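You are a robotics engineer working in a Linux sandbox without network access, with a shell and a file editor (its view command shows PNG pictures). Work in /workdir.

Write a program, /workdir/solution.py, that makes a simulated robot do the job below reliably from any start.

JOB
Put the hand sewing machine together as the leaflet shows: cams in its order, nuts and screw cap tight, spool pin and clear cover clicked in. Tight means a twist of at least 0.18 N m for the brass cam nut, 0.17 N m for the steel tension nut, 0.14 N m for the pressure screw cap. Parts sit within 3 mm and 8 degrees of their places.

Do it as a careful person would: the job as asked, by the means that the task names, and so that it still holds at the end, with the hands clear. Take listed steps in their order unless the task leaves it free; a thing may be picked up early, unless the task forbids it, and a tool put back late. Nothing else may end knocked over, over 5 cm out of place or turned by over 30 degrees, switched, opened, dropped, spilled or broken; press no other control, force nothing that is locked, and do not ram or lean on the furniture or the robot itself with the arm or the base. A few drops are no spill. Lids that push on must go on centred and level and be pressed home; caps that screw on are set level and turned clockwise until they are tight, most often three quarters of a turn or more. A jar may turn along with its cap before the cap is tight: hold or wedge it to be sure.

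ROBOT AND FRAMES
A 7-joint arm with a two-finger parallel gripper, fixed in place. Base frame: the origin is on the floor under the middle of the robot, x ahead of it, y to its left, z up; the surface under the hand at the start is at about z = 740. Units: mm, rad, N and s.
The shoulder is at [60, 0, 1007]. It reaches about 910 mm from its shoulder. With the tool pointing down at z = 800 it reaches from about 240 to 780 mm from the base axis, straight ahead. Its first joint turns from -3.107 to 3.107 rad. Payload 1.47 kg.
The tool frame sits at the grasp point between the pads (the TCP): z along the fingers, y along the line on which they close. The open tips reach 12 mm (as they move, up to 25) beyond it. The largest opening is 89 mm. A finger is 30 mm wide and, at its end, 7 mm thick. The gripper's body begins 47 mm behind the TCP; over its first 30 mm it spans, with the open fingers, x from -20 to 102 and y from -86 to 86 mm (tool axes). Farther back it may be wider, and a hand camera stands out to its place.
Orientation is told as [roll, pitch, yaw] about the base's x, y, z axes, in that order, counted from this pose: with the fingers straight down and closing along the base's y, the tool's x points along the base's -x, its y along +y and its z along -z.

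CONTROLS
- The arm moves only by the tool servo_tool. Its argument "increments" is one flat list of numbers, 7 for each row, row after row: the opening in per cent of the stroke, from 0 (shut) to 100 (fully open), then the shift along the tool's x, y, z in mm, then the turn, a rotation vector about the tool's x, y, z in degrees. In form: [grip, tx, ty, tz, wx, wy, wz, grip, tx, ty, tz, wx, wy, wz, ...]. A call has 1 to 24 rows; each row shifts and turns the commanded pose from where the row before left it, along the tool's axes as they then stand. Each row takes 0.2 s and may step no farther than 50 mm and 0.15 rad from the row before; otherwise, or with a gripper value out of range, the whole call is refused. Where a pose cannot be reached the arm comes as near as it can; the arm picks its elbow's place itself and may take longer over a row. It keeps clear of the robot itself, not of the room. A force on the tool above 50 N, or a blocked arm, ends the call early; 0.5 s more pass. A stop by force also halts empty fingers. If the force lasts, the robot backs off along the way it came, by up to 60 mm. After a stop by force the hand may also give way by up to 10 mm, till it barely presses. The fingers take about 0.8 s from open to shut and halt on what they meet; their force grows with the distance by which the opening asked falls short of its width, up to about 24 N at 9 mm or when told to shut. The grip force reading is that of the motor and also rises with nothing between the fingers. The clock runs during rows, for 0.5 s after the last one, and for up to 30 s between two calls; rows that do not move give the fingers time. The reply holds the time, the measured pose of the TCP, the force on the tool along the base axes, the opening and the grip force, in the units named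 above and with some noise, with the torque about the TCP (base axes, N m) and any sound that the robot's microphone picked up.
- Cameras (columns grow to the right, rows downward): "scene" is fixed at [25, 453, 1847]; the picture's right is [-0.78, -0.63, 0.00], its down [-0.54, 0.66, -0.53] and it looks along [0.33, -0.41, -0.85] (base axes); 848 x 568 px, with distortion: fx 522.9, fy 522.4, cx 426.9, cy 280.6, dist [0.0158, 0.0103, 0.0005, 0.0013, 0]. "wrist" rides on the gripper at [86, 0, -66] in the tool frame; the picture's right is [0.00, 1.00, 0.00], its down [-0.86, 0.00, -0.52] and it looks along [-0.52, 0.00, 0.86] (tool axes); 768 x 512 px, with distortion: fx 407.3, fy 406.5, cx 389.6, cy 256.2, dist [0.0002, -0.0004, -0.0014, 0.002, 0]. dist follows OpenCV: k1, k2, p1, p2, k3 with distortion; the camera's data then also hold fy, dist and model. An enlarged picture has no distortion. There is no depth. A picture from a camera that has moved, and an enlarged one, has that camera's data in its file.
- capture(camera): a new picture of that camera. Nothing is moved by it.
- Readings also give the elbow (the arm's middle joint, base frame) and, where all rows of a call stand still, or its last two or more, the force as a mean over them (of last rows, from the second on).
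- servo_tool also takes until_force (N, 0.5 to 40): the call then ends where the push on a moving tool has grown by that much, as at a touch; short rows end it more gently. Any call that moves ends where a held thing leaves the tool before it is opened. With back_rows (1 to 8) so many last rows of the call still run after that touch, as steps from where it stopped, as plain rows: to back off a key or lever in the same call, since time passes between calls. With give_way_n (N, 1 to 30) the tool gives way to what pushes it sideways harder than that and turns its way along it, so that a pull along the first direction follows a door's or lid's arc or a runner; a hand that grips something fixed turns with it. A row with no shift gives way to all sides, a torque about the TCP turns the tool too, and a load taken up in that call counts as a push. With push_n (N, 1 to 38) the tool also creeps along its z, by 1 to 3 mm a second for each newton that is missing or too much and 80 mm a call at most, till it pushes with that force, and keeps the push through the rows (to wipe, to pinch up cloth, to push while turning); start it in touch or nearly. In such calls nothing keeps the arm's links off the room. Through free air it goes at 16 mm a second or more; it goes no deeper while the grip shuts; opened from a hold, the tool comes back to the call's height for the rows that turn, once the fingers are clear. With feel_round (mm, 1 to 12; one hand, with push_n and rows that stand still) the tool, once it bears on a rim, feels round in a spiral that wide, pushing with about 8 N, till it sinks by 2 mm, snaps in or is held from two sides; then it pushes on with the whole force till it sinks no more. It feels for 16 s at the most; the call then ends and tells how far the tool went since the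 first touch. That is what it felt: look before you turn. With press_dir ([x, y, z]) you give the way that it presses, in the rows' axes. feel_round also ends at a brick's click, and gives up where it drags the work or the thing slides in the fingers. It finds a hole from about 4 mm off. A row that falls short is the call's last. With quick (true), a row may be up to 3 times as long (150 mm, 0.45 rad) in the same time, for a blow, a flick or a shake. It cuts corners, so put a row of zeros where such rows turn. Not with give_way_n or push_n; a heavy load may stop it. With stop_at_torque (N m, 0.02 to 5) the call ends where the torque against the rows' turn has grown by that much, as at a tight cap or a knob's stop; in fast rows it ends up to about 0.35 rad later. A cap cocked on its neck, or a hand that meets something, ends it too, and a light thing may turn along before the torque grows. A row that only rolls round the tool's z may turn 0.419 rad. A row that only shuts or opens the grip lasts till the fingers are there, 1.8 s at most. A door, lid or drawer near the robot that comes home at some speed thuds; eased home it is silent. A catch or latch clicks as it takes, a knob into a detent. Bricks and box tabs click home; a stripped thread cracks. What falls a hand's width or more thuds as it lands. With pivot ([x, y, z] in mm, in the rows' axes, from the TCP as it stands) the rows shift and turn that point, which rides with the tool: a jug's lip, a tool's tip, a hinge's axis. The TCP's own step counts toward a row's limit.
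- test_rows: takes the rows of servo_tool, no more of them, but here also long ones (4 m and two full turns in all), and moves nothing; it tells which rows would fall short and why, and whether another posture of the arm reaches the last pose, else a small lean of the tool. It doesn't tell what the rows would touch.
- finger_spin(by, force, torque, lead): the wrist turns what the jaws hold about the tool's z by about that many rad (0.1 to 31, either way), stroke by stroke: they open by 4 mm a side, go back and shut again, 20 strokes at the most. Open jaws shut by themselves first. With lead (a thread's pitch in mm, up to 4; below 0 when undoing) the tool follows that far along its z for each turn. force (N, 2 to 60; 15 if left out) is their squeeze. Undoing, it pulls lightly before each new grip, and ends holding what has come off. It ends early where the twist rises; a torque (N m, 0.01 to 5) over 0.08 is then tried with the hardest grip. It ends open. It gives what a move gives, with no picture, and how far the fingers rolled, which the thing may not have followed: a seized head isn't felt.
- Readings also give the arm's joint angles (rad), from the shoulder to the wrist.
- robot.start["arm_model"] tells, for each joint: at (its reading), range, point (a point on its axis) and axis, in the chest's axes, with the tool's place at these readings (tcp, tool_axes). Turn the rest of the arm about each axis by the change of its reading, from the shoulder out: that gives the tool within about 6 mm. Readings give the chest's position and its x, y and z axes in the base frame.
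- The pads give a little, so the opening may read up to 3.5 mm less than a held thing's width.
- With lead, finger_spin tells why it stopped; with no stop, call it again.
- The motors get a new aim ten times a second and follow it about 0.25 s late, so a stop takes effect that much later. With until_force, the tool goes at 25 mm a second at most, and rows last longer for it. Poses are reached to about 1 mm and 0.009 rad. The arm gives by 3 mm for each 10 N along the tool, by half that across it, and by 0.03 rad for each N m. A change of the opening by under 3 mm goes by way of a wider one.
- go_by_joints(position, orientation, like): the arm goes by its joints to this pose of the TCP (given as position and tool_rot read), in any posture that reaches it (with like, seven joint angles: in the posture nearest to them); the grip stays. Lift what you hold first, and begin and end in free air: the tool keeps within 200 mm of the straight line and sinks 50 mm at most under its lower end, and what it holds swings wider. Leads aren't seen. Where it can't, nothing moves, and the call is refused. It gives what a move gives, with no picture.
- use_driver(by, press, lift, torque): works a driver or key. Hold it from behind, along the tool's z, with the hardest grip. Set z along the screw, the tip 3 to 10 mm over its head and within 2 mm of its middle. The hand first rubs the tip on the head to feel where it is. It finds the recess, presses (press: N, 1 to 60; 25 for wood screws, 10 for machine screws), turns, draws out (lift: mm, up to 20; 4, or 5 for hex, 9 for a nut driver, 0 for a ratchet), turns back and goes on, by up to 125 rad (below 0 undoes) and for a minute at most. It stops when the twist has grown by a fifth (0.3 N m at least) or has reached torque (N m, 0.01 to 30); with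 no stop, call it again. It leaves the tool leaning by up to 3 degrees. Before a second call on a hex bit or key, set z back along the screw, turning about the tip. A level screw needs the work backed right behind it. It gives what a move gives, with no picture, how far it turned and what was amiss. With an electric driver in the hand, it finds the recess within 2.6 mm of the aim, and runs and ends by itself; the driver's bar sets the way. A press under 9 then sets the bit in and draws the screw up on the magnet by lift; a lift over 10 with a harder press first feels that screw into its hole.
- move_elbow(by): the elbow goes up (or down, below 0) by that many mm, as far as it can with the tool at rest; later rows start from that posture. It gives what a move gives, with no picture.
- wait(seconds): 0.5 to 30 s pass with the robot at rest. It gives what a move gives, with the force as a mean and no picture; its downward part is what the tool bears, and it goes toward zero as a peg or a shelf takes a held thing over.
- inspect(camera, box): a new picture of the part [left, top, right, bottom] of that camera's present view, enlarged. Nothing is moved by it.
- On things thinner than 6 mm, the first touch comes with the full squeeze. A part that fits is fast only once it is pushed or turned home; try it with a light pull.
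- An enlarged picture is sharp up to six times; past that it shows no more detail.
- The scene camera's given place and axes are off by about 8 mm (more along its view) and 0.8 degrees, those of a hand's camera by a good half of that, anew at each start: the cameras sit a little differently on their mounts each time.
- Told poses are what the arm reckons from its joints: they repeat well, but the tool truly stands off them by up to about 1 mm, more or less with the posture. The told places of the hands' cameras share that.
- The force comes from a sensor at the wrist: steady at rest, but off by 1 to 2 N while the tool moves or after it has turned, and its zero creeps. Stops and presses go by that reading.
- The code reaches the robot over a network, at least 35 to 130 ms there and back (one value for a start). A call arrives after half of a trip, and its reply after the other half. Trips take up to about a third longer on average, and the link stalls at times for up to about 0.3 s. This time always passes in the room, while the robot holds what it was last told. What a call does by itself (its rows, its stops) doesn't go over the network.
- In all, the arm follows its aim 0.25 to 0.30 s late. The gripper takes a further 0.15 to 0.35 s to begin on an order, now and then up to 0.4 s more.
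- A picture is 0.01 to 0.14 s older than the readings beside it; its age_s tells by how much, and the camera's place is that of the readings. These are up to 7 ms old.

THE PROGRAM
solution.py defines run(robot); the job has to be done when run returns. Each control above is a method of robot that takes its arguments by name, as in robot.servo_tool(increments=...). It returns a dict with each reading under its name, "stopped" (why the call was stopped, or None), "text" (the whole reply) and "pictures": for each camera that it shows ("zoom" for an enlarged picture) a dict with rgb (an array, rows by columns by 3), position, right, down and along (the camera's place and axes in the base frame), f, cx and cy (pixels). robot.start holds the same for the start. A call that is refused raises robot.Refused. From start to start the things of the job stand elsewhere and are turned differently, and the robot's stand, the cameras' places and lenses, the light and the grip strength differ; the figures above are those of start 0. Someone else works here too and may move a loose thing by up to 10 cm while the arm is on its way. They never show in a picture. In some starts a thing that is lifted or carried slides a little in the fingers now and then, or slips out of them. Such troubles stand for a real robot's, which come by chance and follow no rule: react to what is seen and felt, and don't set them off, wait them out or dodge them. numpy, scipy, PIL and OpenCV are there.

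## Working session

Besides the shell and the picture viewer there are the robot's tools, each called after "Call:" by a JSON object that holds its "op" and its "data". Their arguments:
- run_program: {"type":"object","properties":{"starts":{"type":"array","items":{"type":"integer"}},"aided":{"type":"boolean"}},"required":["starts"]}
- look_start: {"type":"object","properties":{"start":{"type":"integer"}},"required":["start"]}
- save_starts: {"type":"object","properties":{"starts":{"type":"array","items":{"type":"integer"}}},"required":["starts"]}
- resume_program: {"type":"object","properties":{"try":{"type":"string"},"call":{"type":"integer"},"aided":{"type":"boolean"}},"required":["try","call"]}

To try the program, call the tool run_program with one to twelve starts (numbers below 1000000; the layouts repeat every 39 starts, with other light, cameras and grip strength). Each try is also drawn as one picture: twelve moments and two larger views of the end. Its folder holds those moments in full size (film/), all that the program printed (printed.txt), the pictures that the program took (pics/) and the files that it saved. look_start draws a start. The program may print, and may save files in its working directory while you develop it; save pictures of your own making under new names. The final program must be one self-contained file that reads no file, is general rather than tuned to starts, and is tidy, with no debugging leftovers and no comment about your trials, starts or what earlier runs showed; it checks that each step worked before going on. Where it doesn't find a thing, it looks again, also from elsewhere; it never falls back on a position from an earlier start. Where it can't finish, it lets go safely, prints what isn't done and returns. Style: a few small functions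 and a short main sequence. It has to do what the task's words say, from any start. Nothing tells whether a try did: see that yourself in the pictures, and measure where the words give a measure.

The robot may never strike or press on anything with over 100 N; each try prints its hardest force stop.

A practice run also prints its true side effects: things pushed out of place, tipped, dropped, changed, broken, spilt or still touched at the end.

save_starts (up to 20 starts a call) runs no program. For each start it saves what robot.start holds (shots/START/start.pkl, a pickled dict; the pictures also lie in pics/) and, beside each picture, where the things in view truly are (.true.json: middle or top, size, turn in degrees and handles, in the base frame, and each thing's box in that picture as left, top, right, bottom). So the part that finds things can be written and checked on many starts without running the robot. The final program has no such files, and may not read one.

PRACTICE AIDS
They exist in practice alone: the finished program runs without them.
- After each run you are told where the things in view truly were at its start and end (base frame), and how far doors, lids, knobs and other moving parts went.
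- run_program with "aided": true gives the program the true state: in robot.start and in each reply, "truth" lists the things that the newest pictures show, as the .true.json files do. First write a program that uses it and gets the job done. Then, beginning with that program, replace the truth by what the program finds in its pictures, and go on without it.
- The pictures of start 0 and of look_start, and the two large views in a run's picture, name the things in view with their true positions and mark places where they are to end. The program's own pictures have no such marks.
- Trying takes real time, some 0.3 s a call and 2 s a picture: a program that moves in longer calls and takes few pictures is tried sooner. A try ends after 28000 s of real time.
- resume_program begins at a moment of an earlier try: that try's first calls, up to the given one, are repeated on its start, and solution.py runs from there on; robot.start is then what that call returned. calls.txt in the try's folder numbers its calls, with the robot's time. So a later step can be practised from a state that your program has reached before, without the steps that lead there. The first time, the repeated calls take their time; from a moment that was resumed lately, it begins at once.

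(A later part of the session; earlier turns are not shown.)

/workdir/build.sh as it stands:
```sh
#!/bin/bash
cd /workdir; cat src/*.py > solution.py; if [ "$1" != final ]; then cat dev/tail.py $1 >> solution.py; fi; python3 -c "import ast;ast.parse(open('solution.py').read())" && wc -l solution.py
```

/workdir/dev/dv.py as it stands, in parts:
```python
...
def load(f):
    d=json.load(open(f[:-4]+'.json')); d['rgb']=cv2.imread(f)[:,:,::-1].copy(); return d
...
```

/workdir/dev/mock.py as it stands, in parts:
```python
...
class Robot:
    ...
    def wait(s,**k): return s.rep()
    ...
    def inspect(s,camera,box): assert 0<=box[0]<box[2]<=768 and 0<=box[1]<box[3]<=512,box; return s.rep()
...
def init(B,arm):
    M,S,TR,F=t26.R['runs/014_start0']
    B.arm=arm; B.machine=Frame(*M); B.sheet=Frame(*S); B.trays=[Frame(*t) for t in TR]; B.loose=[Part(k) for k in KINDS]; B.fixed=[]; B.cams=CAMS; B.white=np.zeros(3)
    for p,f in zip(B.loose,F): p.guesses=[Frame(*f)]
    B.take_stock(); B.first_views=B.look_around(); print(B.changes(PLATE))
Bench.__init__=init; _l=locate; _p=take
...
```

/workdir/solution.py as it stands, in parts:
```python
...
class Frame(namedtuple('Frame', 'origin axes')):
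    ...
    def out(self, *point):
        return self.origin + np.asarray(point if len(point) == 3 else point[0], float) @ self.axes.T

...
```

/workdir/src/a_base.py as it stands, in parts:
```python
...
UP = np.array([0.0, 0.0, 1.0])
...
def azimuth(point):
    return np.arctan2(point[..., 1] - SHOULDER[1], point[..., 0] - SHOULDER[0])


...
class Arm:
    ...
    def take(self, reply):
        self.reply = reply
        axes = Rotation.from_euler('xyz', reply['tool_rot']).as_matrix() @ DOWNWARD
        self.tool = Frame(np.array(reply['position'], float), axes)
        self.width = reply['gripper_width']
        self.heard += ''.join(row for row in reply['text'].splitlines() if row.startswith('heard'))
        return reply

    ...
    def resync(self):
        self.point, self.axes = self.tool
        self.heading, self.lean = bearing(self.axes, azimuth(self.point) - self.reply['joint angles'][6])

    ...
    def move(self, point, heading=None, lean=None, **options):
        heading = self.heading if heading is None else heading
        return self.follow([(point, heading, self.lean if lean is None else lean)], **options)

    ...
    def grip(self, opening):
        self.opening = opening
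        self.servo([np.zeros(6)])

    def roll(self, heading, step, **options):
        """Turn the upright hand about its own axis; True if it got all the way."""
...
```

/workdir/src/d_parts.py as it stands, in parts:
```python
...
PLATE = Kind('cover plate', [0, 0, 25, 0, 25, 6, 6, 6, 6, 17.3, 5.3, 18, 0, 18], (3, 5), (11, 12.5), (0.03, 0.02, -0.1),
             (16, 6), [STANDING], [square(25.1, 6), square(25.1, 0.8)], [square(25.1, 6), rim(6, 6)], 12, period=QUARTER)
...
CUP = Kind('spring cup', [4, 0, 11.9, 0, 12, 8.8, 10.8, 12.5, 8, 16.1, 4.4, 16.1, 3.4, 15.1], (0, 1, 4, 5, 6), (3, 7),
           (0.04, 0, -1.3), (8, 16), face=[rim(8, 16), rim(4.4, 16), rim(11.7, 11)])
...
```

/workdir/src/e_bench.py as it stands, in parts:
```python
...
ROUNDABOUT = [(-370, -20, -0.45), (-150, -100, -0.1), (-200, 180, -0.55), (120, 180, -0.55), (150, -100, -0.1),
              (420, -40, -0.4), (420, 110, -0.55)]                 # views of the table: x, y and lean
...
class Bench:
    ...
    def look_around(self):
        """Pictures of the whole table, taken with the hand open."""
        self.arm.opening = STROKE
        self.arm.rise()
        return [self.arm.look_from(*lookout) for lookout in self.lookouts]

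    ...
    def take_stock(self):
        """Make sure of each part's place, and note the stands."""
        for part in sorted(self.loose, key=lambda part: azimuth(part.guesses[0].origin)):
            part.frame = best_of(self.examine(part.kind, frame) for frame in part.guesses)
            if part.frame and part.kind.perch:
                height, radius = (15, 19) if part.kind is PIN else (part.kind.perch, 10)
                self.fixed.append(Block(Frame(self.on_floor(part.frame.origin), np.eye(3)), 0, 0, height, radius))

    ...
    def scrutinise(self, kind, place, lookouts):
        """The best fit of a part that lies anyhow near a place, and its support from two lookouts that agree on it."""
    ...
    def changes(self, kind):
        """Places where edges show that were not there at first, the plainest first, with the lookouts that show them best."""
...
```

```bash
cd /workdir; export OMP_NUM_THREADS=1; python3 - <<'E'
s=open('dev/mock.py').read()
s=s.replace("B.take_stock(); B.first_views=B.look_around(); print(B.changes(PLATE))","B.lookouts=[(B.machine.out(u, v, 490), azimuth(B.machine.out(u, v, 0)), lean) for u, v, lean in ROUNDABOUT]; B.take_stock(); B.first_views=B.look_around(); print(B.changes(PLATE)); print(B.scrutinise(CUP,B.machine.out(0,-150,0),[0,1,2]))")
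open('dev/mock.py','w').write(s)
E
timeout 550 python3 dev/mock.py 2>&1 | tail -12 | cut -c1-300; ./build.sh
```

```text
[]
(Frame(origin=array([365.55, -96.7 , 753.85]), axes=array([[-0.25, -0.31,  0.92],
       [-0.08,  0.95,  0.3 ],
       [-0.97,  0.  , -0.26]])), np.float64(0.8302326840508549))
the machine is put together
calls 443 locate s [0.1 0.1 0.1 0.1 0.  0.  0.1 0.  0.  0.4 0.4 0.3 0.1 0.4 0.4 0.  0.1 0.4 0.  0.1 0.1 0.  0.  0.  0.  0.  0.  0.  0.  0.  0.  0.  0.  0.  0.1 0.1 0.  0.  0.  0.  0.  0.1
 0.  0.  0.1 0.  0.1 0.1 0.1 0.1 0.1 0.5 0.1 0.1 0.5 0.1 0.1 0.4 0.1 0.1 0.3 0.1 0.1 0.2 0.  0.1 0.  0.1 0.1 0.1 0.  0.1 0.  0.  0.1 0.  0.  0.1 0.  0.  0.1 0.  0.  0.1
 0.  0.  0.  0.  0.1 0.1 0.1 0.1 0.1 0.1 0.1 0.1]
1489 solution.py
```

Call:
{"op": "run_program", "data": {"starts": [4,6,7,9], "aided": true}}

```text
start 4: the program ran to its end; ended at 1277 s after 725 calls; force stops 0; side effects: none; picture: runs/029_start4/film.png
truly, at the start (base frame, mm): bobbin case middle [461.0, 488.0, 756.0], turned -143.0 degrees; orange bobbin middle [427.0, 388.0, 755.0], turned -17.0 degrees; bobbin cover plate middle [591.0, 390.0, 758.0], turned -89.0 degrees; blue stitch cam middle [526.0, 473.0, 753.0], turned -89.0 degrees; yellow stitch cam middle [543.0, 582.0, 744.0], turned 132.0 degrees; red stitch cam middle [398.0, 472.0, 753.0], turned -89.0 degrees; white stitch cam middle [590.0, 474.0, 753.0], turned -89.0 degrees; green stitch cam middle [456.0, 570.0, 744.0], turned 144.0 degrees; tension disc middle [377.0, -198.0, 758.0], turned -90.0 degrees; tension disc middle [441.0, -198.0, 758.0], turned -90.0 degrees; spring cup middle [331.0, 542.0, 748.0], turned 118.0 degrees; red spool felt middle [505.0, -198.0, 758.0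], turned -90.0 degrees; teal thread spool middle [584.0, -364.0, 768.0], turned 86.0 degrees; wooden crank handle middle [377.0, -282.0, 761.0], turned 90.0 degrees; clear cam cover middle [505.0, -282.0, 779.0], turned -90.0 degrees; steel tension nut middle [610.0, -197.0, 755.0], turned -139.0 degrees
truly, at the end (base frame, mm): bobbin cover plate middle [531.0, 266.0, 803.0], turned 0.0 degrees; blue stitch cam middle [535.0, 13.0, 969.0], turned 180.0 degrees; yellow stitch cam middle [535.0, 13.0, 977.0], turned 90.0 degrees; red stitch cam middle [535.0, 13.0, 985.0], turned -90.0 degrees; white stitch cam middle [535.0, 13.0, 993.0], turned -90.0 degrees; green stitch cam middle [535.0, 13.0, 1001.0], turned 90.0 degrees; tension disc middle [535.0, 142.0, 972.0], turned -52.0 degrees; tension disc middle [535.0, 142.0, 967.0], turned -52.0 degrees; spring cup middle [536.0, 142.0, 983.0], turned 77.0 degrees; red spool felt middle [535.0, 80.0, 967.0], turned -21.0 degrees; teal thread spool middle [536.0, 80.0, 998.0], turned 114.0 degrees; wooden crank handle middle [477.0, -88.0, 879.0], turned 0.0 degrees; brass cam nut middle [535.0, 13.0, 1011.0], turned -110.0 degrees; clear cam cover middle [535.0, 13.0, 996.0], turned -60.0 degrees; steel tension nut middle [535.0, 142.0, 997.0], turned -109.0 degrees; pressure screw cap middle [535.0, 202.0, 977.0], turned -17.0 degrees
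trying again: the blue cam is not in the fingers
the machine is put together

start 6: the program ran to its end; ended at 973 s after 598 calls; force stops 0; side effects: none; picture: runs/029_start6/film.png
truly, at the start (base frame, mm): bobbin case middle [150.0, 347.0, 747.0], turned -99.0 degrees; orange bobbin middle [-53.0, 505.0, 746.0], turned 39.0 degrees; bobbin cover plate middle [29.0, 627.0, 758.0], turned 30.0 degrees; blue stitch cam middle [332.0, 692.0, 744.0], turned -115.0 degrees; yellow stitch cam middle [142.0, 753.0, 753.0], turned -45.0 degrees; red stitch cam middle [-39.0, 572.0, 753.0], turned -45.0 degrees; white stitch cam middle [-118.0, 616.0, 744.0], turned -24.0 degrees; green stitch cam middle [-24.0, 723.0, 744.0], turned 134.0 degrees; tension disc middle [433.0, 102.0, 758.0], turned -47.0 degrees; tension disc middle [479.0, 146.0, 758.0], turned -47.0 degrees; spring cup middle [147.0, 626.0, 757.0], turned -124.0 degrees; red spool felt middle [526.0, 190.0, 758.0], turned -47.0 degrees; teal thread spool middle [730.0, 162.0, 768.0], turned -103.0 degrees; wooden crank handle middle [490.0, 41.0, 761.0], turned 132.0 degrees; brass cam nut middle [607.0, 270.0, 755.0], turned 151.0 degrees; clear cam cover middle [583.0, 129.0, 779.0], turned -47.0 degrees
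truly, at the end (base frame, mm): bobbin cover plate middle [223.0, 528.0, 803.0], turned 45.0 degrees; blue stitch cam middle [405.0, 352.0, 969.0], turned -135.0 degrees; yellow stitch cam middle [404.0, 352.0, 977.0], turned -45.0 degrees; red stitch cam middle [405.0, 352.0, 985.0], turned -45.0 degrees; white stitch cam middle [405.0, 352.0, 993.0], turned -45.0 degrees; green stitch cam middle [404.0, 352.0, 1001.0], turned 45.0 degrees; tension disc middle [313.0, 443.0, 972.0], turned -6.0 degrees; spring cup middle [314.0, 444.0, 983.0], turned -145.0 degrees; red spool felt middle [357.0, 400.0, 967.0], turned 25.0 degrees; teal thread spool middle [357.0, 400.0, 998.0], turned -62.0 degrees; wooden crank handle middle [436.0, 239.0, 879.0], turned -135.0 degrees; brass cam nut middle [405.0, 352.0, 1011.0], turned 160.0 degrees; clear cam cover middle [405.0, 352.0, 996.0], turned -13.0 degrees; steel tension nut middle [313.0, 443.0, 997.0], turned 17.0 degrees; pressure screw cap middle [271.0, 486.0, 977.0], turned -177.0 degrees; hand sewing machine middle [343.0, 414.0, 878.0], turned -45.0 degrees
the machine is put together

start 7: the program ran to its end; ended at 975 s after 588 calls; force stops 0; side effects: none; picture: runs/029_start7/film.png
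truly, at the start (base frame, mm): bobbin case middle [612.0, 130.0, 747.0], turned -122.0 degrees; orange bobbin middle [304.0, 347.0, 746.0], turned -137.0 degrees; bobbin cover plate middle [469.0, 198.0, 758.0], turned -90.0 degrees; blue stitch cam middle [370.0, 301.0, 753.0], turned 69.0 degrees; yellow stitch cam middle [533.0, 282.0, 753.0], turned -90.0 degrees; red stitch cam middle [418.0, 372.0, 744.0], turned -76.0 degrees; white stitch cam middle [385.0, 207.0, 753.0], turned 52.0 degrees; green stitch cam middle [292.0, 218.0, 753.0], turned -13.0 degrees; tension disc middle [277.0, -398.0, 758.0], turned -90.0 degrees; tension disc middle [341.0, -398.0, 758.0], turned -90.0 degrees; spring cup middle [241.0, -72.0, 748.0], turned 38.0 degrees; red spool felt middle [405.0, -398.0, 758.0], turned -90.0 degrees; teal thread spool middle [469.0, -482.0, 777.0], turned -90.0 degrees; wooden crank handle middle [277.0, -482.0, 761.0], turned 90.0 degrees; brass cam nut middle [487.0, -424.0, 755.0], turned 80.0 degrees; clear cam cover middle [489.0, -594.0, 770.0], turned 95.0 degrees
truly, at the end (base frame, mm): bobbin cover plate middle [431.0, 66.0, 803.0], turned -90.0 degrees; blue stitch cam middle [435.0, -187.0, 969.0], turned -90.0 degrees; yellow stitch cam middle [435.0, -187.0, 977.0], turned -90.0 degrees; red stitch cam middle [435.0, -187.0, 985.0], turned -180.0 degrees; white stitch cam middle [435.0, -187.0, 993.0], turned 0.0 degrees; green stitch cam middle [435.0, -187.0, 1001.0], turned -90.0 degrees; spring cup middle [435.0, -58.0, 983.0], turned 67.0 degrees; wooden crank handle middle [377.0, -288.0, 879.0], turned 180.0 degrees; brass cam nut middle [435.0, -187.0, 1011.0], turned 103.0 degrees; clear cam cover middle [435.0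, -187.0, 996.0], turned 115.0 degrees; steel tension nut middle [435.0, -58.0, 997.0], turned 126.0 degrees; pressure screw cap middle [435.0, 2.0, 977.0], turned -167.0 degrees; hand sewing machine middle [435.0, -100.0, 878.0], turned -90.0 degrees; tension board middle [405.0, -440.0, 751.0], turned -90.0 degrees
the machine is put together

start 9: the program ran to its end; ended at 1013 s after 617 calls; force stops 0; side effects: none; picture: runs/029_start9/film.png
truly, at the start (base frame, mm): bobbin case middle [273.0, 145.0, 747.0], turned -125.0 degrees; orange bobbin middle [323.0, 276.0, 755.0], turned 119.0 degrees; bobbin cover plate middle [416.0, 289.0, 758.0], turned -70.0 degrees; blue stitch cam middle [457.0, 378.0, 744.0], turned -121.0 degrees; yellow stitch cam middle [583.0, 282.0, 753.0], turned -90.0 degrees; red stitch cam middle [345.0, 376.0, 744.0], turned -144.0 degrees; white stitch cam middle [629.0, 91.0, 744.0], turned -129.0 degrees; green stitch cam middle [456.0, 176.0, 753.0], turned 99.0 degrees; tension disc middle [327.0, -398.0, 758.0], turned -90.0 degrees; tension disc middle [391.0, -398.0, 758.0], turned -90.0 degrees; spring cup middle [271.0, 321.0, 748.0], turned -128.0 degrees; red spool felt middle [455.0, -398.0, 758.0], turned -90.0 degrees; teal thread spool middle [565.0, -584.0, 768.0], turned 82.0 degrees; wooden crank handle middle [327.0, -482.0, 761.0], turned 89.0 degrees; brass cam nut middle [537.0, -399.0, 755.0], turned -93.0 degrees; clear cam cover middle [455.0, -482.0, 779.0], turned -90.0 degrees
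truly, at the end (base frame, mm): bobbin cover plate middle [482.0, 66.0, 803.0], turned -90.0 degrees; blue stitch cam middle [485.0, -187.0, 969.0], turned -180.0 degrees; yellow stitch cam middle [485.0, -187.0, 977.0], turned -180.0 degrees; red stitch cam middle [485.0, -187.0, 985.0], turned 180.0 degrees; white stitch cam middle [485.0, -187.0, 993.0], turned -180.0 degrees; green stitch cam middle [485.0, -187.0, 1001.0], turned 0.0 degrees; tension disc middle [485.0, -58.0, 967.0], turned -47.0 degrees; tension disc middle [485.0, -58.0, 972.0], turned -47.0 degrees; spring cup middle [485.0, -58.0, 983.0], turned -154.0 degrees; red spool felt middle [486.0, -120.0, 967.0], turned -90.0 degrees; teal thread spool middle [486.0, -120.0, 998.0], turned 112.0 degrees; wooden crank handle middle [427.0, -288.0, 879.0], turned 180.0 degrees; brass cam nut middle [485.0, -187.0, 1011.0], turned -67.0 degrees; clear cam cover middle [485.0, -187.0, 996.0], turned -60.0 degrees; steel tension nut middle [485.0, -58.0, 997.0], turned 25.0 degrees; pressure screw cap middle [485.0, 2.0, 977.0], turned -105.0 degrees
the machine is put together
```

```bash
cd /workdir; for s in 4 6 7 9; do echo == $s; grep -E "stop_at_torque': 0.22" runs/029_start$s/log.txt | cut -c1-260; grep -E "FAILED|SCRUT|CHANGES|END" runs/029_start$s/log.txt | cut -c1-200; done
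```

```text
== 4
 527.9 #329    . servo 16 {'stop_at_torque': 0.22} [ 535.6   12.8 1040.4] F [ 0.   0.  -0.1] Tz -0.01 w 26.1 25.9 j [ 0.  -0.   0.   1.8 -0.   1.3  0.7] | 
 540.7 #336    . servo 16 {'stop_at_torque': 0.22} [ 535.1   12.9 1040.1] F [-0.2  0.1  0. ] Tz 0.03 w 26.1 26.4 j [ 0.  -0.   0.   1.8  0.   1.3  0.1] | 
 555.1 #343    . servo 16 {'stop_at_torque': 0.22} [ 535.1   12.8 1039.6] F [ 0.1 -0.1 -0.2] Tz 0.01 w 27.1 25.7 j [ 0.  -0.   0.   1.8  0.   1.3  0.9] | 
 589.7 #360    . servo 16 {'stop_at_torque': 0.22} [ 534.8   12.8 1037.7] F [-0.4  0.5  0.1] Tz 0.02 w 27.1 26.1 j [ 0.  -0.   0.   1.9  0.   1.3  0.2] | 
 613.7 #372    . servo 16 {'stop_at_torque': 0.22} [ 534.9   13.1 1037.6] F [ 0.1 -0.3 -0.2] Tz -0.01 w 26.1 26.4 j [ 0.  -0.   0.   1.9  0.   1.3  1. ] | 
 656.7 #394    . servo 16 {'stop_at_torque': 0.22} [ 535.1   13.  1035.4] F [0.  0.1 0. ] Tz -0.08 w 26.1 26.0 j [ 0.  -0.   0.   1.9 -0.   1.3  0.1] | stopped in row 9: the torque grew by the amount asked
 823.3 #483    . servo 16 {'stop_at_torque': 0.22} [ 534.6  201.9 1005.7] F [-0.1  0.6  0.2] Tz 0.01 w 24.8 26.1 j [0.4 0.1 0.  1.8 0.  1.2 0.6] | 
 836.9 #490    . servo 16 {'stop_at_torque': 0.22} [ 534.8  201.8 1004.9] F [-0.1 -0.1  0. ] Tz 0.01 w 24.8 25.9 j [ 0.4  0.1  0.   1.8 -0.   1.2  0.4] | 
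 850.6 #497    . servo 16 {'stop_at_torque': 0.22} [ 534.7  202.2 1004.6] F [0.3 0.  0.1] Tz 0.01 w 24.1 26.0 j [ 0.3  0.1  0.1  1.8 -0.   1.2  0.8] | 
 864.4 #504    . servo 16 {'stop_at_torque': 0.22} [ 535.2  201.7 1004.6] F [0.  0.3 0. ] Tz 0.02 w 24.8 26.5 j [ 0.3  0.1  0.1  1.8 -0.   1.2  0.4] | 
 878.0 #511    . servo 16 {'stop_at_torque': 0.22} [ 534.8  201.9 1004.4] F [-0.2  0.   0.2] Tz 0.03 w 24.1 26.3 j [ 0.3  0.1  0.1  1.8 -0.   1.2  0.6] | 
 891.9 #518    . servo 16 {'stop_at_torque': 0.22} [ 534.7  202.1 1003.4] F [ 0.   0.1 -0.1] Tz 0.01 w 23.8 26.4 j [ 0.3  0.1  0.1  1.8 -0.   1.2  0.7] | 
 905.3 #525    . servo 16 {'stop_at_torque': 0.22} [ 535.4  201.7 1003.4] F [-0.2  0.4  0. ] Tz 0.04 w 24.1 25.7 j [ 0.3  0.1  0.1  1.8 -0.   1.2  0.4] | 
 917.8 #532    . servo 16 {'stop_at_torque': 0.22} [ 535.7  202.2 1002.6] F [0.2 0.1 0.1] Tz -0.08 w 24.8 26.4 j [ 0.2  0.1  0.2  1.8 -0.   1.2 -0.3] | stopped in row 8: the torque grew by the amount asked
 959.7 #557    . servo 16 {'stop_at_torque': 0.22} [ 535.   141.8 1026.2] F [0.1 0.  0. ] Tz 0.01 w 23.1 26.2 j [ 0.1  0.1  0.2  1.8 -0.   1.3  0.5] | 
 974.9 #564    . servo 16 {'stop_at_torque': 0.22} [ 535.2  141.9 1026.1] F [ 0.  -0.2 -0.3] Tz -0.03 w 23.8 26.1 j [ 0.1  0.1  0.1  1.8 -0.   1.3  1.7] | 
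 999.6 #576    . servo 16 {'stop_at_torque': 0.22} [ 535.5  142.  1024. ] F [ 0.   0.1 -0.1] Tz 0.02 w 23.8 26.7 j [ 0.1  0.1  0.2  1.8 -0.   1.3  0.2] | 
1013.8 #583    . servo 16 {'stop_at_torque': 0.22} [ 535.1  142.  1023.8] F [-0.1  0.3  0. ] Tz 0.01 w 24.4 26.2 j [ 0.1  0.1  0.1  1.8 -0.   1.3  0.8] | 
1039.8 #595    . servo 16 {'stop_at_torque': 0.22} [ 535.6  141.9 1023.7] F [ 0.  -0.1  0.4] Tz 0.03 w 23.1 26.2 j [ 0.1  0.1  0.1  1.8 -0.   1.3  0.3] | 
1054.8 #602    . servo 17 {'stop_at_torque': 0.22} [ 535.   141.7 1022.1] F [-0.1 -0.3 -0.2] Tz -0.02 w 24.4 26.3 j [ 0.2  0.1  0.1  1.8 -0.   1.3  1.4] | 
1068.8 #609    . servo 16 {'stop_at_torque': 0.22} [ 535.4  141.5 1022.2] F [ 0.4 -0.3  0. ] Tz -0.01 w 23.8 26.0 j [ 0.2  0.1  0.1  1.8 -0.   1.3  1.1] | 
1082.6 #616    . servo 16 {'stop_at_torque': 0.22} [ 535.1  141.8 1021.5] F [0.2 0.1 0. ] Tz 0.02 w 24.4 25.8 j [ 0.2  0.1  0.1  1.8 -0.   1.3  0.6] | 
1096.1 #623    . servo 16 {'stop_at_torque': 0.22} [ 535.   141.9 1021.1] F [0.1 0.3 0.3] Tz 0.02 w 24.4 26.3 j [ 0.1  0.1  0.1  1.8 -0.   1.3  0.3] | 
1108.1 #630    . servo 16 {'stop_at_torque': 0.22} [ 534.7  141.9 1020.9] F [0.1 0.3 0. ] Tz 0.01 w 23.8 26.2 j [ 0.2  0.1  0.1  1.8 -0.   1.3  0.4] | 
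1122.1 #637    . servo 16 {'stop_at_torque': 0.22} [ 534.9  141.6 1020.3] F [-0.2  0.1  0.1] Tz 0.01 w 24.4 26.1 j [ 0.2  0.1  0.1  1.8 -0.   1.3  0.6] | 
1137.7 #644    . servo 16 {'stop_at_torque': 0.22} [ 535.7  141.7 1020.9] F [-0.9 -0.1  2.1] Tz 0.06 w 24.4 25.5 j [ 0.2  0.1  0.1  1.8 -0.   1.3  0.6] | 
1147.6 #651    . servo 16 {'stop_at_torque': 0.22} [ 534.9  142.4 1021.8] F [0.4 0.1 1. ] Tz -0.09 w 23.1 25.8 j [ 0.1  0.1  0.2  1.8 -0.   1.3 -1.5] | stopped in row 3: the torque grew by the amount asked
 228.5 #160 FAILED the blue cam is not in the fingers
 288.1 #206 CHANGES [[-281.0, -3.0, 9.0], [155.0, -229.0, 0.0], [396.0, 152.0, 0.0], [332.0, 152.0, 0.0], [-92.0, 117.0, 0.0]]
 301.2 #217 SCRUT 32 blue cam [0 2 3] [-284.7   -4.    13. ] slope 0 sup 0.93 [([-285.0, -5.0, 13.0], 0)] cpu 5.1
1277.2 #725 END real 2417 []
== 6
 501.9 #320    . servo 16 {'stop_at_torque': 0.22} [ 404.7  351.8 1034.8] F [-0.2  0.5  0.6] Tz -0.17 w 26.0 27.3 j [ 0.4  0.   0.4  1.8 -0.   1.3 -0.7] | stopped in row 6: the torque grew by the amount asked
 708.7 #437    . servo 16 {'stop_at_torque': 0.22} [ 271.2  485.7 1002. ] F [0.2 0.3 0.6] Tz -0.12 w 23.5 27.2 j [ 1.1  0.2  0.1  1.7 -0.   1.2 -0.1] | stopped in row 6: the torque grew by the amount asked
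 848.0 #520    . servo 16 {'stop_at_torque': 0.22} [ 313.6  443.2 1023. ] F [0.3 1.  1.2] Tz -0.06 w 23.1 26.7 j [ 0.5  0.1  0.6  1.8 -0.1  1.3 -1.1] | stopped in row 4: the torque grew by the amount asked
 972.5 #597 END real 1686 []
== 7
 511.9 #322    . servo 16 {'stop_at_torque': 0.22} [ 434.7 -187.3 1035. ] F [0.  0.  1.3] Tz -0.14 w 25.8 27.3 j [-0.4 -0.2 -0.   2.1 -0.   1.3 -1.6] | stopped in row 3: the torque grew by the amount asked
 704.0 #434    . servo 16 {'stop_at_torque': 0.22} [ 434.6    1.9 1002.2] F [-0.1  0.7  0.4] Tz -0.22 w 23.6 24.1 j [ 0.1 -0.3 -0.1  2.3 -0.   1.2 -0.2] | stopped in row 3: the torque grew by the amount asked
 844.6 #511    . servo 16 {'stop_at_torque': 0.22} [ 434.8  -57.8 1020.7] F [0.4 0.2 0.4] Tz -0.14 w 23.2 27.5 j [-0.1 -0.3 -0.   2.2 -0.   1.3 -1.1] | stopped in row 10: the torque grew by the amount asked
 974.8 #587 END real 1678 []
== 9
 515.9 #321    . servo 16 {'stop_at_torque': 0.22} [ 487.5 -186.5 1035. ] F [0.2 0.2 0.9] Tz -0.13 w 26.2 26.1 j [-0.2 -0.  -0.2  1.9 -0.   1.3 -0.5] | stopped in row 3: the torque grew by the amount asked
 764.3 #469    . servo 16 {'stop_at_torque': 0.22} [ 486.7    2.6 1002.9] F [0.1 0.1 0. ] Tz -0.21 w 23.4 26.9 j [ 0.1 -0.2 -0.1  2.1 -0.   1.2 -0. ] | stopped in row 3: the torque grew by the amount asked
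 890.8 #546    . servo 16 {'stop_at_torque': 0.22} [ 486.9  -56.9 1022.7] F [ 0.  -0.1  0.4] Tz -0.08 w 23.1 26.3 j [-0.2 -0.2  0.1  2.1  0.   1.2 -0.6] | stopped in row 4: the torque grew by the amount asked
1012.9 #617 END real 1829 []
```

View /workdir/runs/029_start7/film.png

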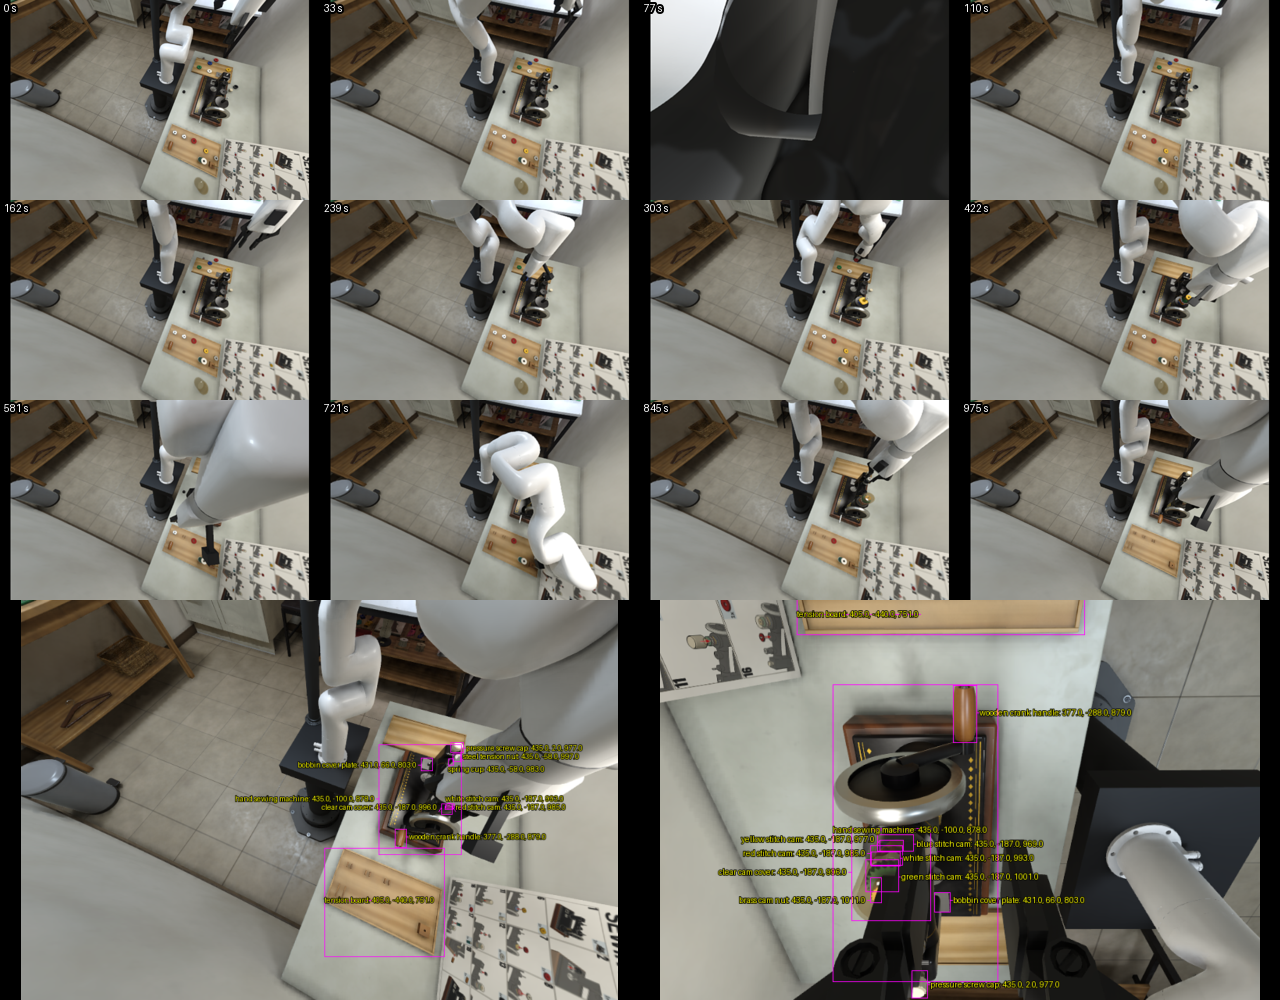

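```bash
cd /workdir; awk '$2>="#315" && $2<="#396" && length($2)==4' runs/029_start4/log.txt | grep -E "stop_at_torque" | sed -E 's/ +/ /g' | cut -c1-220; echo; sed -n '1,3p' runs/029_start4/calls.txt | cut -c1-300; grep -E "^39[0-9] " runs/029_start4/calls.txt | cut -c1-300; echo;  grep -E "stop_at_torque" runs/029_start7/log.txt | sed -E 's/ +/ /g' | cut -c1-220 | head -14
```

```text
 513.5 #322 . servo 9 {'stop_at_torque': 0.11} [ 535.1 12.3 1040. ] F [ 0.2 -1. 0.2] Tz 0.01 w 26.7 15.4 j [ 0. -0. 0. 1.8 -0. 1.3 1.5] | 
 522.9 #327 . servo 9 {'stop_at_torque': 0.11} [ 535.6 13.1 1040.5] F [-0.2 0.7 0.8] Tz 0.05 w 26.1 13.7 j [ 0. -0. 0. 1.9 -0. 1.3 -0.1] | stopped in row 6: the torque grew by the amount asked
 527.9 #329 . servo 16 {'stop_at_torque': 0.22} [ 535.6 12.8 1040.4] F [ 0. 0. -0.1] Tz -0.01 w 26.1 25.9 j [ 0. -0. 0. 1.8 -0. 1.3 0.7] | 
 535.5 #334 . servo 9 {'stop_at_torque': 0.11} [ 535.1 13. 1040.2] F [-0.1 0.8 0.6] Tz 0.05 w 26.1 14.6 j [ 0. -0. 0. 1.8 -0. 1.3 -0.7] | stopped in row 4: the torque grew by the amount asked
 540.7 #336 . servo 16 {'stop_at_torque': 0.22} [ 535.1 12.9 1040.1] F [-0.2 0.1 0. ] Tz 0.03 w 26.1 26.4 j [ 0. -0. 0. 1.8 0. 1.3 0.1] | 
 549.8 #341 . servo 9 {'stop_at_torque': 0.11} [ 535.2 12.9 1039.7] F [-0.2 0.3 0.7] Tz 0.05 w 27.1 15.8 j [ 0. -0. 0. 1.8 0. 1.3 0.2] | stopped in row 6: the torque grew by the amount asked
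 555.1 #343 . servo 16 {'stop_at_torque': 0.22} [ 535.1 12.8 1039.6] F [ 0.1 -0.1 -0.2] Tz 0.01 w 27.1 25.7 j [ 0. -0. 0. 1.8 0. 1.3 0.9] | 
 565.0 #348 . servo 9 {'stop_at_torque': 0.11} [ 534.8 13.2 1038.9] F [0.3 0. 0.3] Tz 0.03 w 26.7 15.4 j [ 0. -0. 0. 1.9 0. 1.3 1.5] | 
 574.9 #353 . servo 9 {'stop_at_torque': 0.11} [ 534.8 13.2 1039. ] F [ 0.5 -0.4 0.4] Tz 0.02 w 26.1 13.8 j [ 0. -0. 0. 1.9 0. 1.3 1.5] | 
 584.4 #358 . servo 9 {'stop_at_torque': 0.11} [ 534.8 12.6 1037.8] F [-0.2 0.4 0.6] Tz 0.03 w 27.1 15.9 j [ 0. -0. 0. 1.9 -0. 1.3 -0.6] | stopped in row 4: the torque grew by the amount asked
 589.7 #360 . servo 16 {'stop_at_torque': 0.22} [ 534.8 12.8 1037.7] F [-0.4 0.5 0.1] Tz 0.02 w 27.1 26.1 j [ 0. -0. 0. 1.9 0. 1.3 0.2] | 
 599.6 #365 . servo 9 {'stop_at_torque': 0.11} [ 535. 12.8 1037.4] F [-0.1 -0.1 0.2] Tz 0.03 w 26.7 15.8 j [ 0. -0. 0. 1.9 0. 1.3 1.5] | 
 608.7 #370 . servo 9 {'stop_at_torque': 0.11} [ 534.7 12.9 1037.8] F [-0.2 0.1 1.2] Tz 0.07 w 26.1 13.6 j [ 0. -0. 0. 1.9 0. 1.3 0.2] | stopped in row 7: the torque grew by the amount asked
 613.7 #372 . servo 16 {'stop_at_torque': 0.22} [ 534.9 13.1 1037.6] F [ 0.1 -0.3 -0.2] Tz -0.01 w 26.1 26.4 j [ 0. -0. 0. 1.9 0. 1.3 1. ] | 
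 623.8 #377 . servo 9 {'stop_at_torque': 0.11} [ 534.8 12.6 1036.1] F [-0.5 -0.3 0.1] Tz 0.01 w 27.1 16.3 j [ 0. -0. 0. 1.9 0. 1.3 1.5] | 
 633.4 #382 . servo 9 {'stop_at_torque': 0.11} [ 535. 12.7 1035.6] F [-0.3 -0.2 0. ] Tz 0.0 w 26.4 14.3 j [ 0. -0. 0. 1.9 0. 1.3 1.5] | 
 643.5 #387 . servo 9 {'stop_at_torque': 0.11} [ 535.1 13. 1035. ] F [-0.1 0.1 0.4] Tz 0.0 w 27.1 16.1 j [ 0. -0. 0. 1.9 0. 1.3 1.5] | 
 651.4 #392 . servo 9 {'stop_at_torque': 0.11} [ 535.1 12.9 1035.4] F [-0.2 0.5 0.9] Tz 0.01 w 26.1 13.8 j [ 0. -0. 0. 1.9 0. 1.3 -0.3] | stopped in row 5: the torque grew by the amount asked
 656.7 #394 . servo 16 {'stop_at_torque': 0.22} [ 535.1 13. 1035.4] F [0. 0.1 0. ] Tz -0.08 w 26.1 26.0 j [ 0. -0. 0. 1.9 -0. 1.3 0.1] | stopped in row 9: the torque grew by the amount asked

1 4.4 s servo_tool
2 5.9 s go_by_joints
3 7.5 s go_by_joints
390 648.3 s servo_tool
391 649.6 s servo_tool
392 651.4 s servo_tool
393 652.7 s servo_tool
394 656.7 s servo_tool
395 658.0 s servo_tool
396 659.3 s servo_tool
397 660.4 s servo_tool
398 660.5 s inspect
399 662.7 s servo_tool

 409.7 #265 . servo 9 {'stop_at_torque': 0.11} [ 434.5 -187.1 1039.7] F [-0.5 -0.7 0.3] Tz 0.0 w 26.2 16.1 j [-0.7 -0.2 0.2 2. 0.1 1.3 1.5] | 
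 420.0 #270 . servo 9 {'stop_at_torque': 0.11} [ 434.6 -187.2 1038.4] F [ 0. -0.6 -2.1] Tz -0.02 w 27.7 24.4 j [-0.7 -0.2 0.2 2. 0. 1.3 1.5] | 
 429.4 #275 . servo 9 {'stop_at_torque': 0.11} [ 434.7 -186.6 1038.1] F [ 2.5 -0.3 0.5] Tz 0.02 w 26.2 15.8 j [-0.7 -0.2 0.2 2.1 0. 1.3 1.5] | 
 437.7 #280 . servo 9 {'stop_at_torque': 0.11} [ 434.7 -186.9 1037. ] F [ 2.3 -0.6 0.7] Tz 0.04 w 27.7 24.2 j [-0.7 -0.2 0.2 2.1 0. 1.3 1.5] | 
 446.7 #285 . servo 9 {'stop_at_torque': 0.11} [ 434.5 -187.1 1036.9] F [ 0.7 -0.7 -2.2] Tz -0.02 w 27.4 21.5 j [-0.7 -0.2 0.2 2.1 0. 1.3 1.5] | 
 456.9 #290 . servo 9 {'stop_at_torque': 0.11} [ 434.6 -187.1 1036.7] F [-0.3 -0.5 0.6] Tz -0.01 w 27.0 16.3 j [-0.7 -0.2 0.2 2.1 0.1 1.3 1.5] | 
 465.7 #295 . servo 9 {'stop_at_torque': 0.11} [ 434.7 -186.5 1035.9] F [ 2.7 -0.5 0.4] Tz 0.04 w 27.4 23.8 j [-0.7 -0.2 0.2 2.1 0. 1.3 1.5] | 
 475.6 #300 . servo 9 {'stop_at_torque': 0.11} [ 434.9 -186.7 1035.9] F [2.5 0.2 0.3] Tz 0.03 w 25.8 16.1 j [-0.7 -0.2 0.2 2.1 0.1 1.3 1.5] | 
 484.0 #305 . servo 9 {'stop_at_torque': 0.11} [ 434.9 -186.5 1035.3] F [2.4 0. 0.4] Tz 0.04 w 27.4 23.4 j [-0.7 -0.2 0.2 2.1 0. 1.3 1.5] | 
 493.4 #310 . servo 9 {'stop_at_torque': 0.11} [ 434.6 -187.2 1035.1] F [ 0.1 -1. 0.3] Tz 0.04 w 27.0 16.5 j [-0.7 -0.2 0.2 2.1 0. 1.3 1.5] | 
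 502.3 #315 . servo 9 {'stop_at_torque': 0.11} [ 434.3 -187.3 1034.5] F [ 2. -0.7 0.4] Tz 0.03 w 27.0 20.0 j [-0.7 -0.2 0.2 2.1 0. 1.3 1.5] | 
 509.5 #320 . servo 9 {'stop_at_torque': 0.11} [ 434.6 -186.9 1034.7] F [-0.1 0.9 0.7] Tz 0.05 w 26.2 21.6 j [-0.4 -0.2 -0. 2.1 -0. 1.3 -1.7] | stopped in row 2: the torque grew by the amount asked
 511.9 #322 . servo 16 {'stop_at_torque': 0.22} [ 434.7 -187.3 1035. ] F [0. 0. 1.3] Tz -0.14 w 25.8 27.3 j [-0.4 -0.2 -0. 2.1 -0. 1.3 -1.6] | stopped in row 3: the torque grew by the amount asked
 657.9 #407 . servo 9 {'stop_at_torque': 0.11} [ 434.6 1.5 1004.7] F [ 2.9 -2. -0.3] Tz 0.01 w 23.9 16.7 j [-0.2 -0.3 0.2 2.3 0.1 1.2 1.5] | 
```

```bash
cd /workdir; grep -E "#(51[0-5]|32[0-4]) " runs/029_start7/log.txt | sed -E 's/ +/ /g' | cut -c1-200; cat src/a_base.py > /tmp/base.py; cat > dev/torq.py <<'E'

def run(robot):
    class A(Arm):
        def __init__(s, robot):
            s.robot, s.opening, s.heard = robot, 0, ''
            s.take(robot.start); s.resync()
    arm = A(robot)
    def truth(name):
        r = robot.inspect(camera='wrist', box=[250, 200, 520, 380])
        return [(t.get('turn', t.get('yaw')), t['centre'][2]) for t in r.get('truth', []) if name in t['name']] or [t['name'] for t in r.get('truth', [])]
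    def tz():
        r = arm.take(robot.wait(seconds=0.5)); return r['wrist_torque'][2], round(r['joint angles'][6], 3)
    def probe(name, width):
        arm.grip(width + 6); z0 = tz(); print(name, 'open', z0, truth(name))
        arm.grip(0); print('shut', tz())
        for k in range(14):
            arm.roll(arm.heading - 0.02, 0.05); t = tz(); print(k, t, truth(name) if k % 3 == 2 else '')
            if t[0] > 0.45: break
        arm.grip(width + 6); print('open', tz(), truth(name))
    p = np.array(robot.start['position'])
    if p[2] > 1030:
        probe('brass', 27.2)
    else:
        probe('steel', 24.2)
        arm.grip(31); arm.move(arm.point + 40 * UP); arm.move(np.array([434.6, 1.9, 1060])); arm.move(np.array([434.6, 1.9, 1002.2]), step=10)
        probe('screw cap', 24.4)
E
cat /tmp/base.py dev/torq.py > solution.py; python3 -c "
import json;print(json.load(open('shots/16/pics/000_scene.true.json'))[0] if isinstance(json.load(open('shots/16/pics/000_scene.true.json')),list) else list(json.load(open('shots/16/pics/000_scene.true.json')).items())[0])" | cut -c1-400; grep -E "^(322|323|511|512) " runs/029_start7/calls.txt
```

```text
 509.5 #320 . servo 9 {'stop_at_torque': 0.11} [ 434.6 -186.9 1034.7] F [-0.1 0.9 0.7] Tz 0.05 w 26.2 21.6 j [-0.4 -0.2 -0. 2.1 -0. 1.3 -1.7] | stopped in row 2: the torque grew by the amount asked
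 510.9 #321 . servo 1 [ 434.6 -186.9 1034.7] F [0.1 0.3 2.2] Tz 0.02 w 26.2 27.5 j [-0.4 -0.2 -0. 2.1 -0. 1.3 -1.7] | 
 511.9 #322 . servo 16 {'stop_at_torque': 0.22} [ 434.7 -187.3 1035. ] F [0. 0. 1.3] Tz -0.14 w 25.8 27.3 j [-0.4 -0.2 -0. 2.1 -0. 1.3 -1.6] | stopped in row 3: the torque grew by the amount asked
 513.2 #323 . servo 1 [ 434.7 -187.2 1034.9] F [0.1 0.2 0.4] Tz -0.01 w 33.1 0.0 j [-0.4 -0.2 -0. 2.1 -0. 1.3 -1.6] | 
 514.4 #324 . servo 3 [ 434.2 -186.9 1058.6] F [0.2 0.2 0.1] Tz -0.01 w 33.1 0.1 j [-0.4 -0.2 -0. 2. -0. 1.4 -1.6] | 
 840.0 #510 . servo 1 [ 434.7 -57.8 1020.7] F [-0.4 0.2 2.4] Tz -0.02 w 23.2 27.2 j [-0.1 -0.3 -0.1 2.2 -0. 1.3 -1.5] | 
 844.6 #511 . servo 16 {'stop_at_torque': 0.22} [ 434.8 -57.8 1020.7] F [0.4 0.2 0.4] Tz -0.14 w 23.2 27.5 j [-0.1 -0.3 -0. 2.2 -0. 1.3 -1.1] | stopped in row 10: the torque grew by the amount asked
 846.1 #512 . servo 1 [ 434.8 -57.8 1020.7] F [ 0.2 0.3 -0.4] Tz 0.0 w 30.4 0.1 j [-0.1 -0.3 -0. 2.2 -0. 1.3 -1.1] | 
 847.2 #513 . servo 2 [ 434.5 -57.8 1044.5] F [ 0.2 0.2 -0.4] Tz -0.01 w 30.4 0.1 j [-0.1 -0.3 -0. 2.2 -0. 1.3 -1.1] | 
 848.2 #514 . servo 2 [ 434.7 -57.6 1104.3] F [ 0.3 0.3 -0.4] Tz -0.01 w 30.4 0.0 j [-0.1 -0.3 -0. 2. -0. 1.5 -1.1] | 
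 848.2 #515 LOC 64 look_on_post steel tension nut d [-0. 0.3 -0. ] rot [-0. -0. 0.] sup 0.67 cpu 0.0
 848.2 #515 === STEP spool pin real 1446
 848.2 #515 PLAN spool pin [415.3 97.7 12.5] zaxis 1.0 h -0.08 lean -0.00 -> h -0.04 lean -0.00 foot [ 0. 0. 52.] cpu 0.2
('time_s', 0.0)
322 511.9 s servo_tool
323 513.2 s servo_tool
511 844.6 s servo_tool
512 846.1 s servo_tool
```

```bash
cd /workdir; python3 -c "
import json;d=json.load(open('shots/16/pics/000_scene.true.json'));print(d['things'][0])" | cut -c1-400
```

```text
{'name': 'bobbin case', 'centre': [142.0, 564.0, 756.0], 'size': [34.0, 34.0, 15.0], 'yaw': -150.0, 'tilt': 0, 'foot_top_z': [749.0, 764.0], 'box': [260, 225, 277, 242]}
```

Call:
{"op": "resume_program", "data": {"try": "029_start7", "call": 322, "aided": true}}

```text
start 7: the program ran to its end; ended at 545 s after 40 calls; force stops 0; side effects: none; picture: runs/030_start7/film.png
truly, at the start (base frame, mm): bobbin case middle [612.0, 130.0, 747.0], turned -122.0 degrees; orange bobbin middle [304.0, 347.0, 746.0], turned -137.0 degrees; bobbin cover plate middle [469.0, 198.0, 758.0], turned -90.0 degrees; blue stitch cam middle [370.0, 301.0, 753.0], turned 69.0 degrees; yellow stitch cam middle [533.0, 282.0, 753.0], turned -90.0 degrees; red stitch cam middle [418.0, 372.0, 744.0], turned -76.0 degrees; white stitch cam middle [385.0, 207.0, 753.0], turned 52.0 degrees; green stitch cam middle [292.0, 218.0, 753.0], turned -13.0 degrees; tension disc middle [277.0, -398.0, 758.0], turned -90.0 degrees; tension disc middle [341.0, -398.0, 758.0], turned -90.0 degrees; spring cup middle [241.0, -72.0, 748.0], turned 38.0 degrees; red spool felt middle [405.0, -398.0, 758.0], turned -90.0 degrees; teal thread spool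 middle [469.0, -482.0, 777.0], turned -90.0 degrees; wooden crank handle middle [277.0, -482.0, 761.0], turned 90.0 degrees; brass cam nut middle [487.0, -424.0, 755.0], turned 80.0 degrees; clear cam cover middle [489.0, -594.0, 770.0], turned 95.0 degrees
truly, at the end (base frame, mm): bobbin cover plate middle [431.0, 66.0, 803.0], turned -90.0 degrees; blue stitch cam middle [435.0, -187.0, 969.0], turned -91.0 degrees; yellow stitch cam middle [435.0, -187.0, 977.0], turned -90.0 degrees; red stitch cam middle [435.0, -187.0, 985.0], turned 180.0 degrees; white stitch cam middle [435.0, -187.0, 993.0], turned 0.0 degrees; green stitch cam middle [435.0, -187.0, 1001.0], turned -90.0 degrees; tension disc middle [277.0, -398.0, 758.0], turned -90.0 degrees; tension disc middle [341.0, -398.0, 758.0], turned -90.0 degrees; spring cup middle [241.0, -72.0, 748.0], turned 38.0 degrees; red spool felt middle [405.0, -398.0, 758.0], turned -90.0 degrees; teal thread spool middle [469.0, -482.0, 777.0], turned -90.0 degrees; wooden crank handle middle [277.0, -482.0, 761.0], turned 90.0 degrees; brass cam nut middle [435.0, -187.0, 1011.0], turned 92.0 degrees; clear cam cover middle [489.0, -594.0, 770.0], turned 95.0 degrees; steel tension nut middle [548.0, -438.0, 755.0], turned 176.0 degrees; spool pin middle [533.0, -482.0, 790.0], turned -90.0 degrees
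brass open (0.0, -1.026) [(105.0, 1011.0)]
shut (-0.03, -1.026)
0 (0.08, -1.012) 
1 (0.07, -0.991) 
2 (0.12, -0.972) [(102.0, 1011.0)]
3 (0.09, -0.955) 
4 (0.1, -0.93) 
5 (0.07, -0.916) [(99.0, 1011.0)]
6 (0.17, -0.894) 
7 (0.16, -0.878) 
8 (0.14, -0.855) [(97.0, 1011.0)]
9 (0.11, -0.84) 
10 (0.12, -0.817) 
11 (0.14, -0.796) [(94.0, 1011.0)]
12 (0.2, -0.782) 
13 (0.15, -0.761) 
open (-0.01, -0.752) [(92.0, 1011.0)]
```

Call:
{"op": "resume_program", "data": {"try": "029_start7", "call": 511, "aided": true}}

```text
start 7: the program ran to its end; ended at 921 s after 84 calls; force stops 0; side effects: none; picture: runs/031_start7/film.png
truly, at the start (base frame, mm): bobbin case middle [612.0, 130.0, 747.0], turned -122.0 degrees; orange bobbin middle [304.0, 347.0, 746.0], turned -137.0 degrees; bobbin cover plate middle [469.0, 198.0, 758.0], turned -90.0 degrees; blue stitch cam middle [370.0, 301.0, 753.0], turned 69.0 degrees; yellow stitch cam middle [533.0, 282.0, 753.0], turned -90.0 degrees; red stitch cam middle [418.0, 372.0, 744.0], turned -76.0 degrees; white stitch cam middle [385.0, 207.0, 753.0], turned 52.0 degrees; green stitch cam middle [292.0, 218.0, 753.0], turned -13.0 degrees; tension disc middle [277.0, -398.0, 758.0], turned -90.0 degrees; tension disc middle [341.0, -398.0, 758.0], turned -90.0 degrees; spring cup middle [241.0, -72.0, 748.0], turned 38.0 degrees; red spool felt middle [405.0, -398.0, 758.0], turned -90.0 degrees; teal thread spool middle [469.0, -482.0, 777.0], turned -90.0 degrees; wooden crank handle middle [277.0, -482.0, 761.0], turned 90.0 degrees; brass cam nut middle [487.0, -424.0, 755.0], turned 80.0 degrees; clear cam cover middle [489.0, -594.0, 770.0], turned 95.0 degrees
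truly, at the end (base frame, mm): bobbin cover plate middle [431.0, 66.0, 803.0], turned -90.0 degrees; blue stitch cam middle [435.0, -187.0, 969.0], turned -91.0 degrees; yellow stitch cam middle [435.0, -187.0, 977.0], turned -90.0 degrees; red stitch cam middle [435.0, -187.0, 985.0], turned 180.0 degrees; white stitch cam middle [435.0, -187.0, 993.0], turned 0.0 degrees; green stitch cam middle [435.0, -187.0, 1001.0], turned -90.0 degrees; tension disc middle [435.0, -58.0, 972.0], turned -42.0 degrees; tension disc middle [435.0, -58.0, 967.0], turned -46.0 degrees; spring cup middle [435.0, -58.0, 983.0], turned 67.0 degrees; red spool felt middle [405.0, -398.0, 758.0], turned -90.0 degrees; teal thread spool middle [469.0, -482.0, 777.0], turned -90.0 degrees; wooden crank handle middle [277.0, -482.0, 761.0], turned 89.0 degrees; brass cam nut middle [435.0, -187.0, 1011.0], turned 105.0 degrees; clear cam cover middle [435.0, -187.0, 997.0], turned 114.0 degrees; steel tension nut middle [435.0, -58.0, 997.0], turned 115.0 degrees; pressure screw cap middle [435.0, 2.0, 977.0], turned -175.0 degrees
steel open (0.0, -1.105) [(126.0, 997.0)]
shut (0.0, -1.105)
0 (0.1, -1.084) 
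1 (0.09, -1.068) 
2 (0.1, -1.049) [(124.0, 997.0)]
3 (0.1, -1.03) 
4 (0.12, -1.007) 
5 (0.15, -0.991) [(121.0, 997.0)]
6 (0.13, -0.969) 
7 (0.12, -0.955) 
8 (0.11, -0.932) [(119.0, 997.0)]
9 (0.14, -0.916) 
10 (0.14, -0.895) 
11 (0.11, -0.873) [(116.0, 997.0)]
12 (0.16, -0.86) 
13 (0.18, -0.84) 
open (0.0, -0.831) [(115.0, 997.0)]
screw cap open (-0.01, -0.698) [(-171.0, 977.0)]
shut (0.02, -0.7)
0 (0.24, -0.689) 
1 (0.24, -0.672) 
2 (0.2, -0.653) [(-173.0, 977.0)]
3 (0.24, -0.635) 
4 (0.33, -0.616) 
5 (0.3, -0.595) [(-175.0, 977.0)]
6 (0.3, -0.576) 
7 (0.28, -0.557) 
8 (0.29, -0.541) [(-175.0, 977.0)]
9 (0.22, -0.513) 
10 (0.2, -0.496) 
11 (0.27, -0.478) [(-175.0, 977.0)]
12 (0.26, -0.459) 
13 (0.22, -0.442) 
open (0.01, -0.428) [(-175.0, 977.0)]
```

```bash
cd /workdir; cat > dev/torq.py <<'E'

def run(robot):
    class A(Arm):
        def __init__(s, robot):
            s.robot, s.opening, s.heard = robot, 0, ''
            s.take(robot.start); s.resync()
    arm = A(robot)
    def truth(name):
        r = robot.inspect(camera='wrist', box=[250, 200, 520, 380])
        return [t['yaw'] for t in r.get('truth', []) if name in t['name']]
    def tz(s=0.5):
        r = arm.take(robot.wait(seconds=s)); return r['wrist_torque'][2]
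    def probe(name, width):
        arm.grip(width + 6); print(name, 'open', tz(), truth(name))
        arm.grip(0); print('shut', tz()); h0 = arm.heading
        for k in range(16):
            arm.roll(arm.heading - 0.1, 0.05); a = arm.reply['wrist_torque'][2]
            print('%.0f' % np.degrees(h0 - arm.heading), a, tz(), tz(2), truth(name), arm.width, arm.reply['grip_force'], arm.heard)
        arm.grip(width + 6); print('open', tz(), truth(name))
    p = np.array(robot.start['position'])
    if p[2] > 1030:
        probe('brass', 27.2)
    else:
        probe('steel', 24.2)
E
cat src/a_base.py dev/torq.py > solution.py
```

```text
(no output)
```

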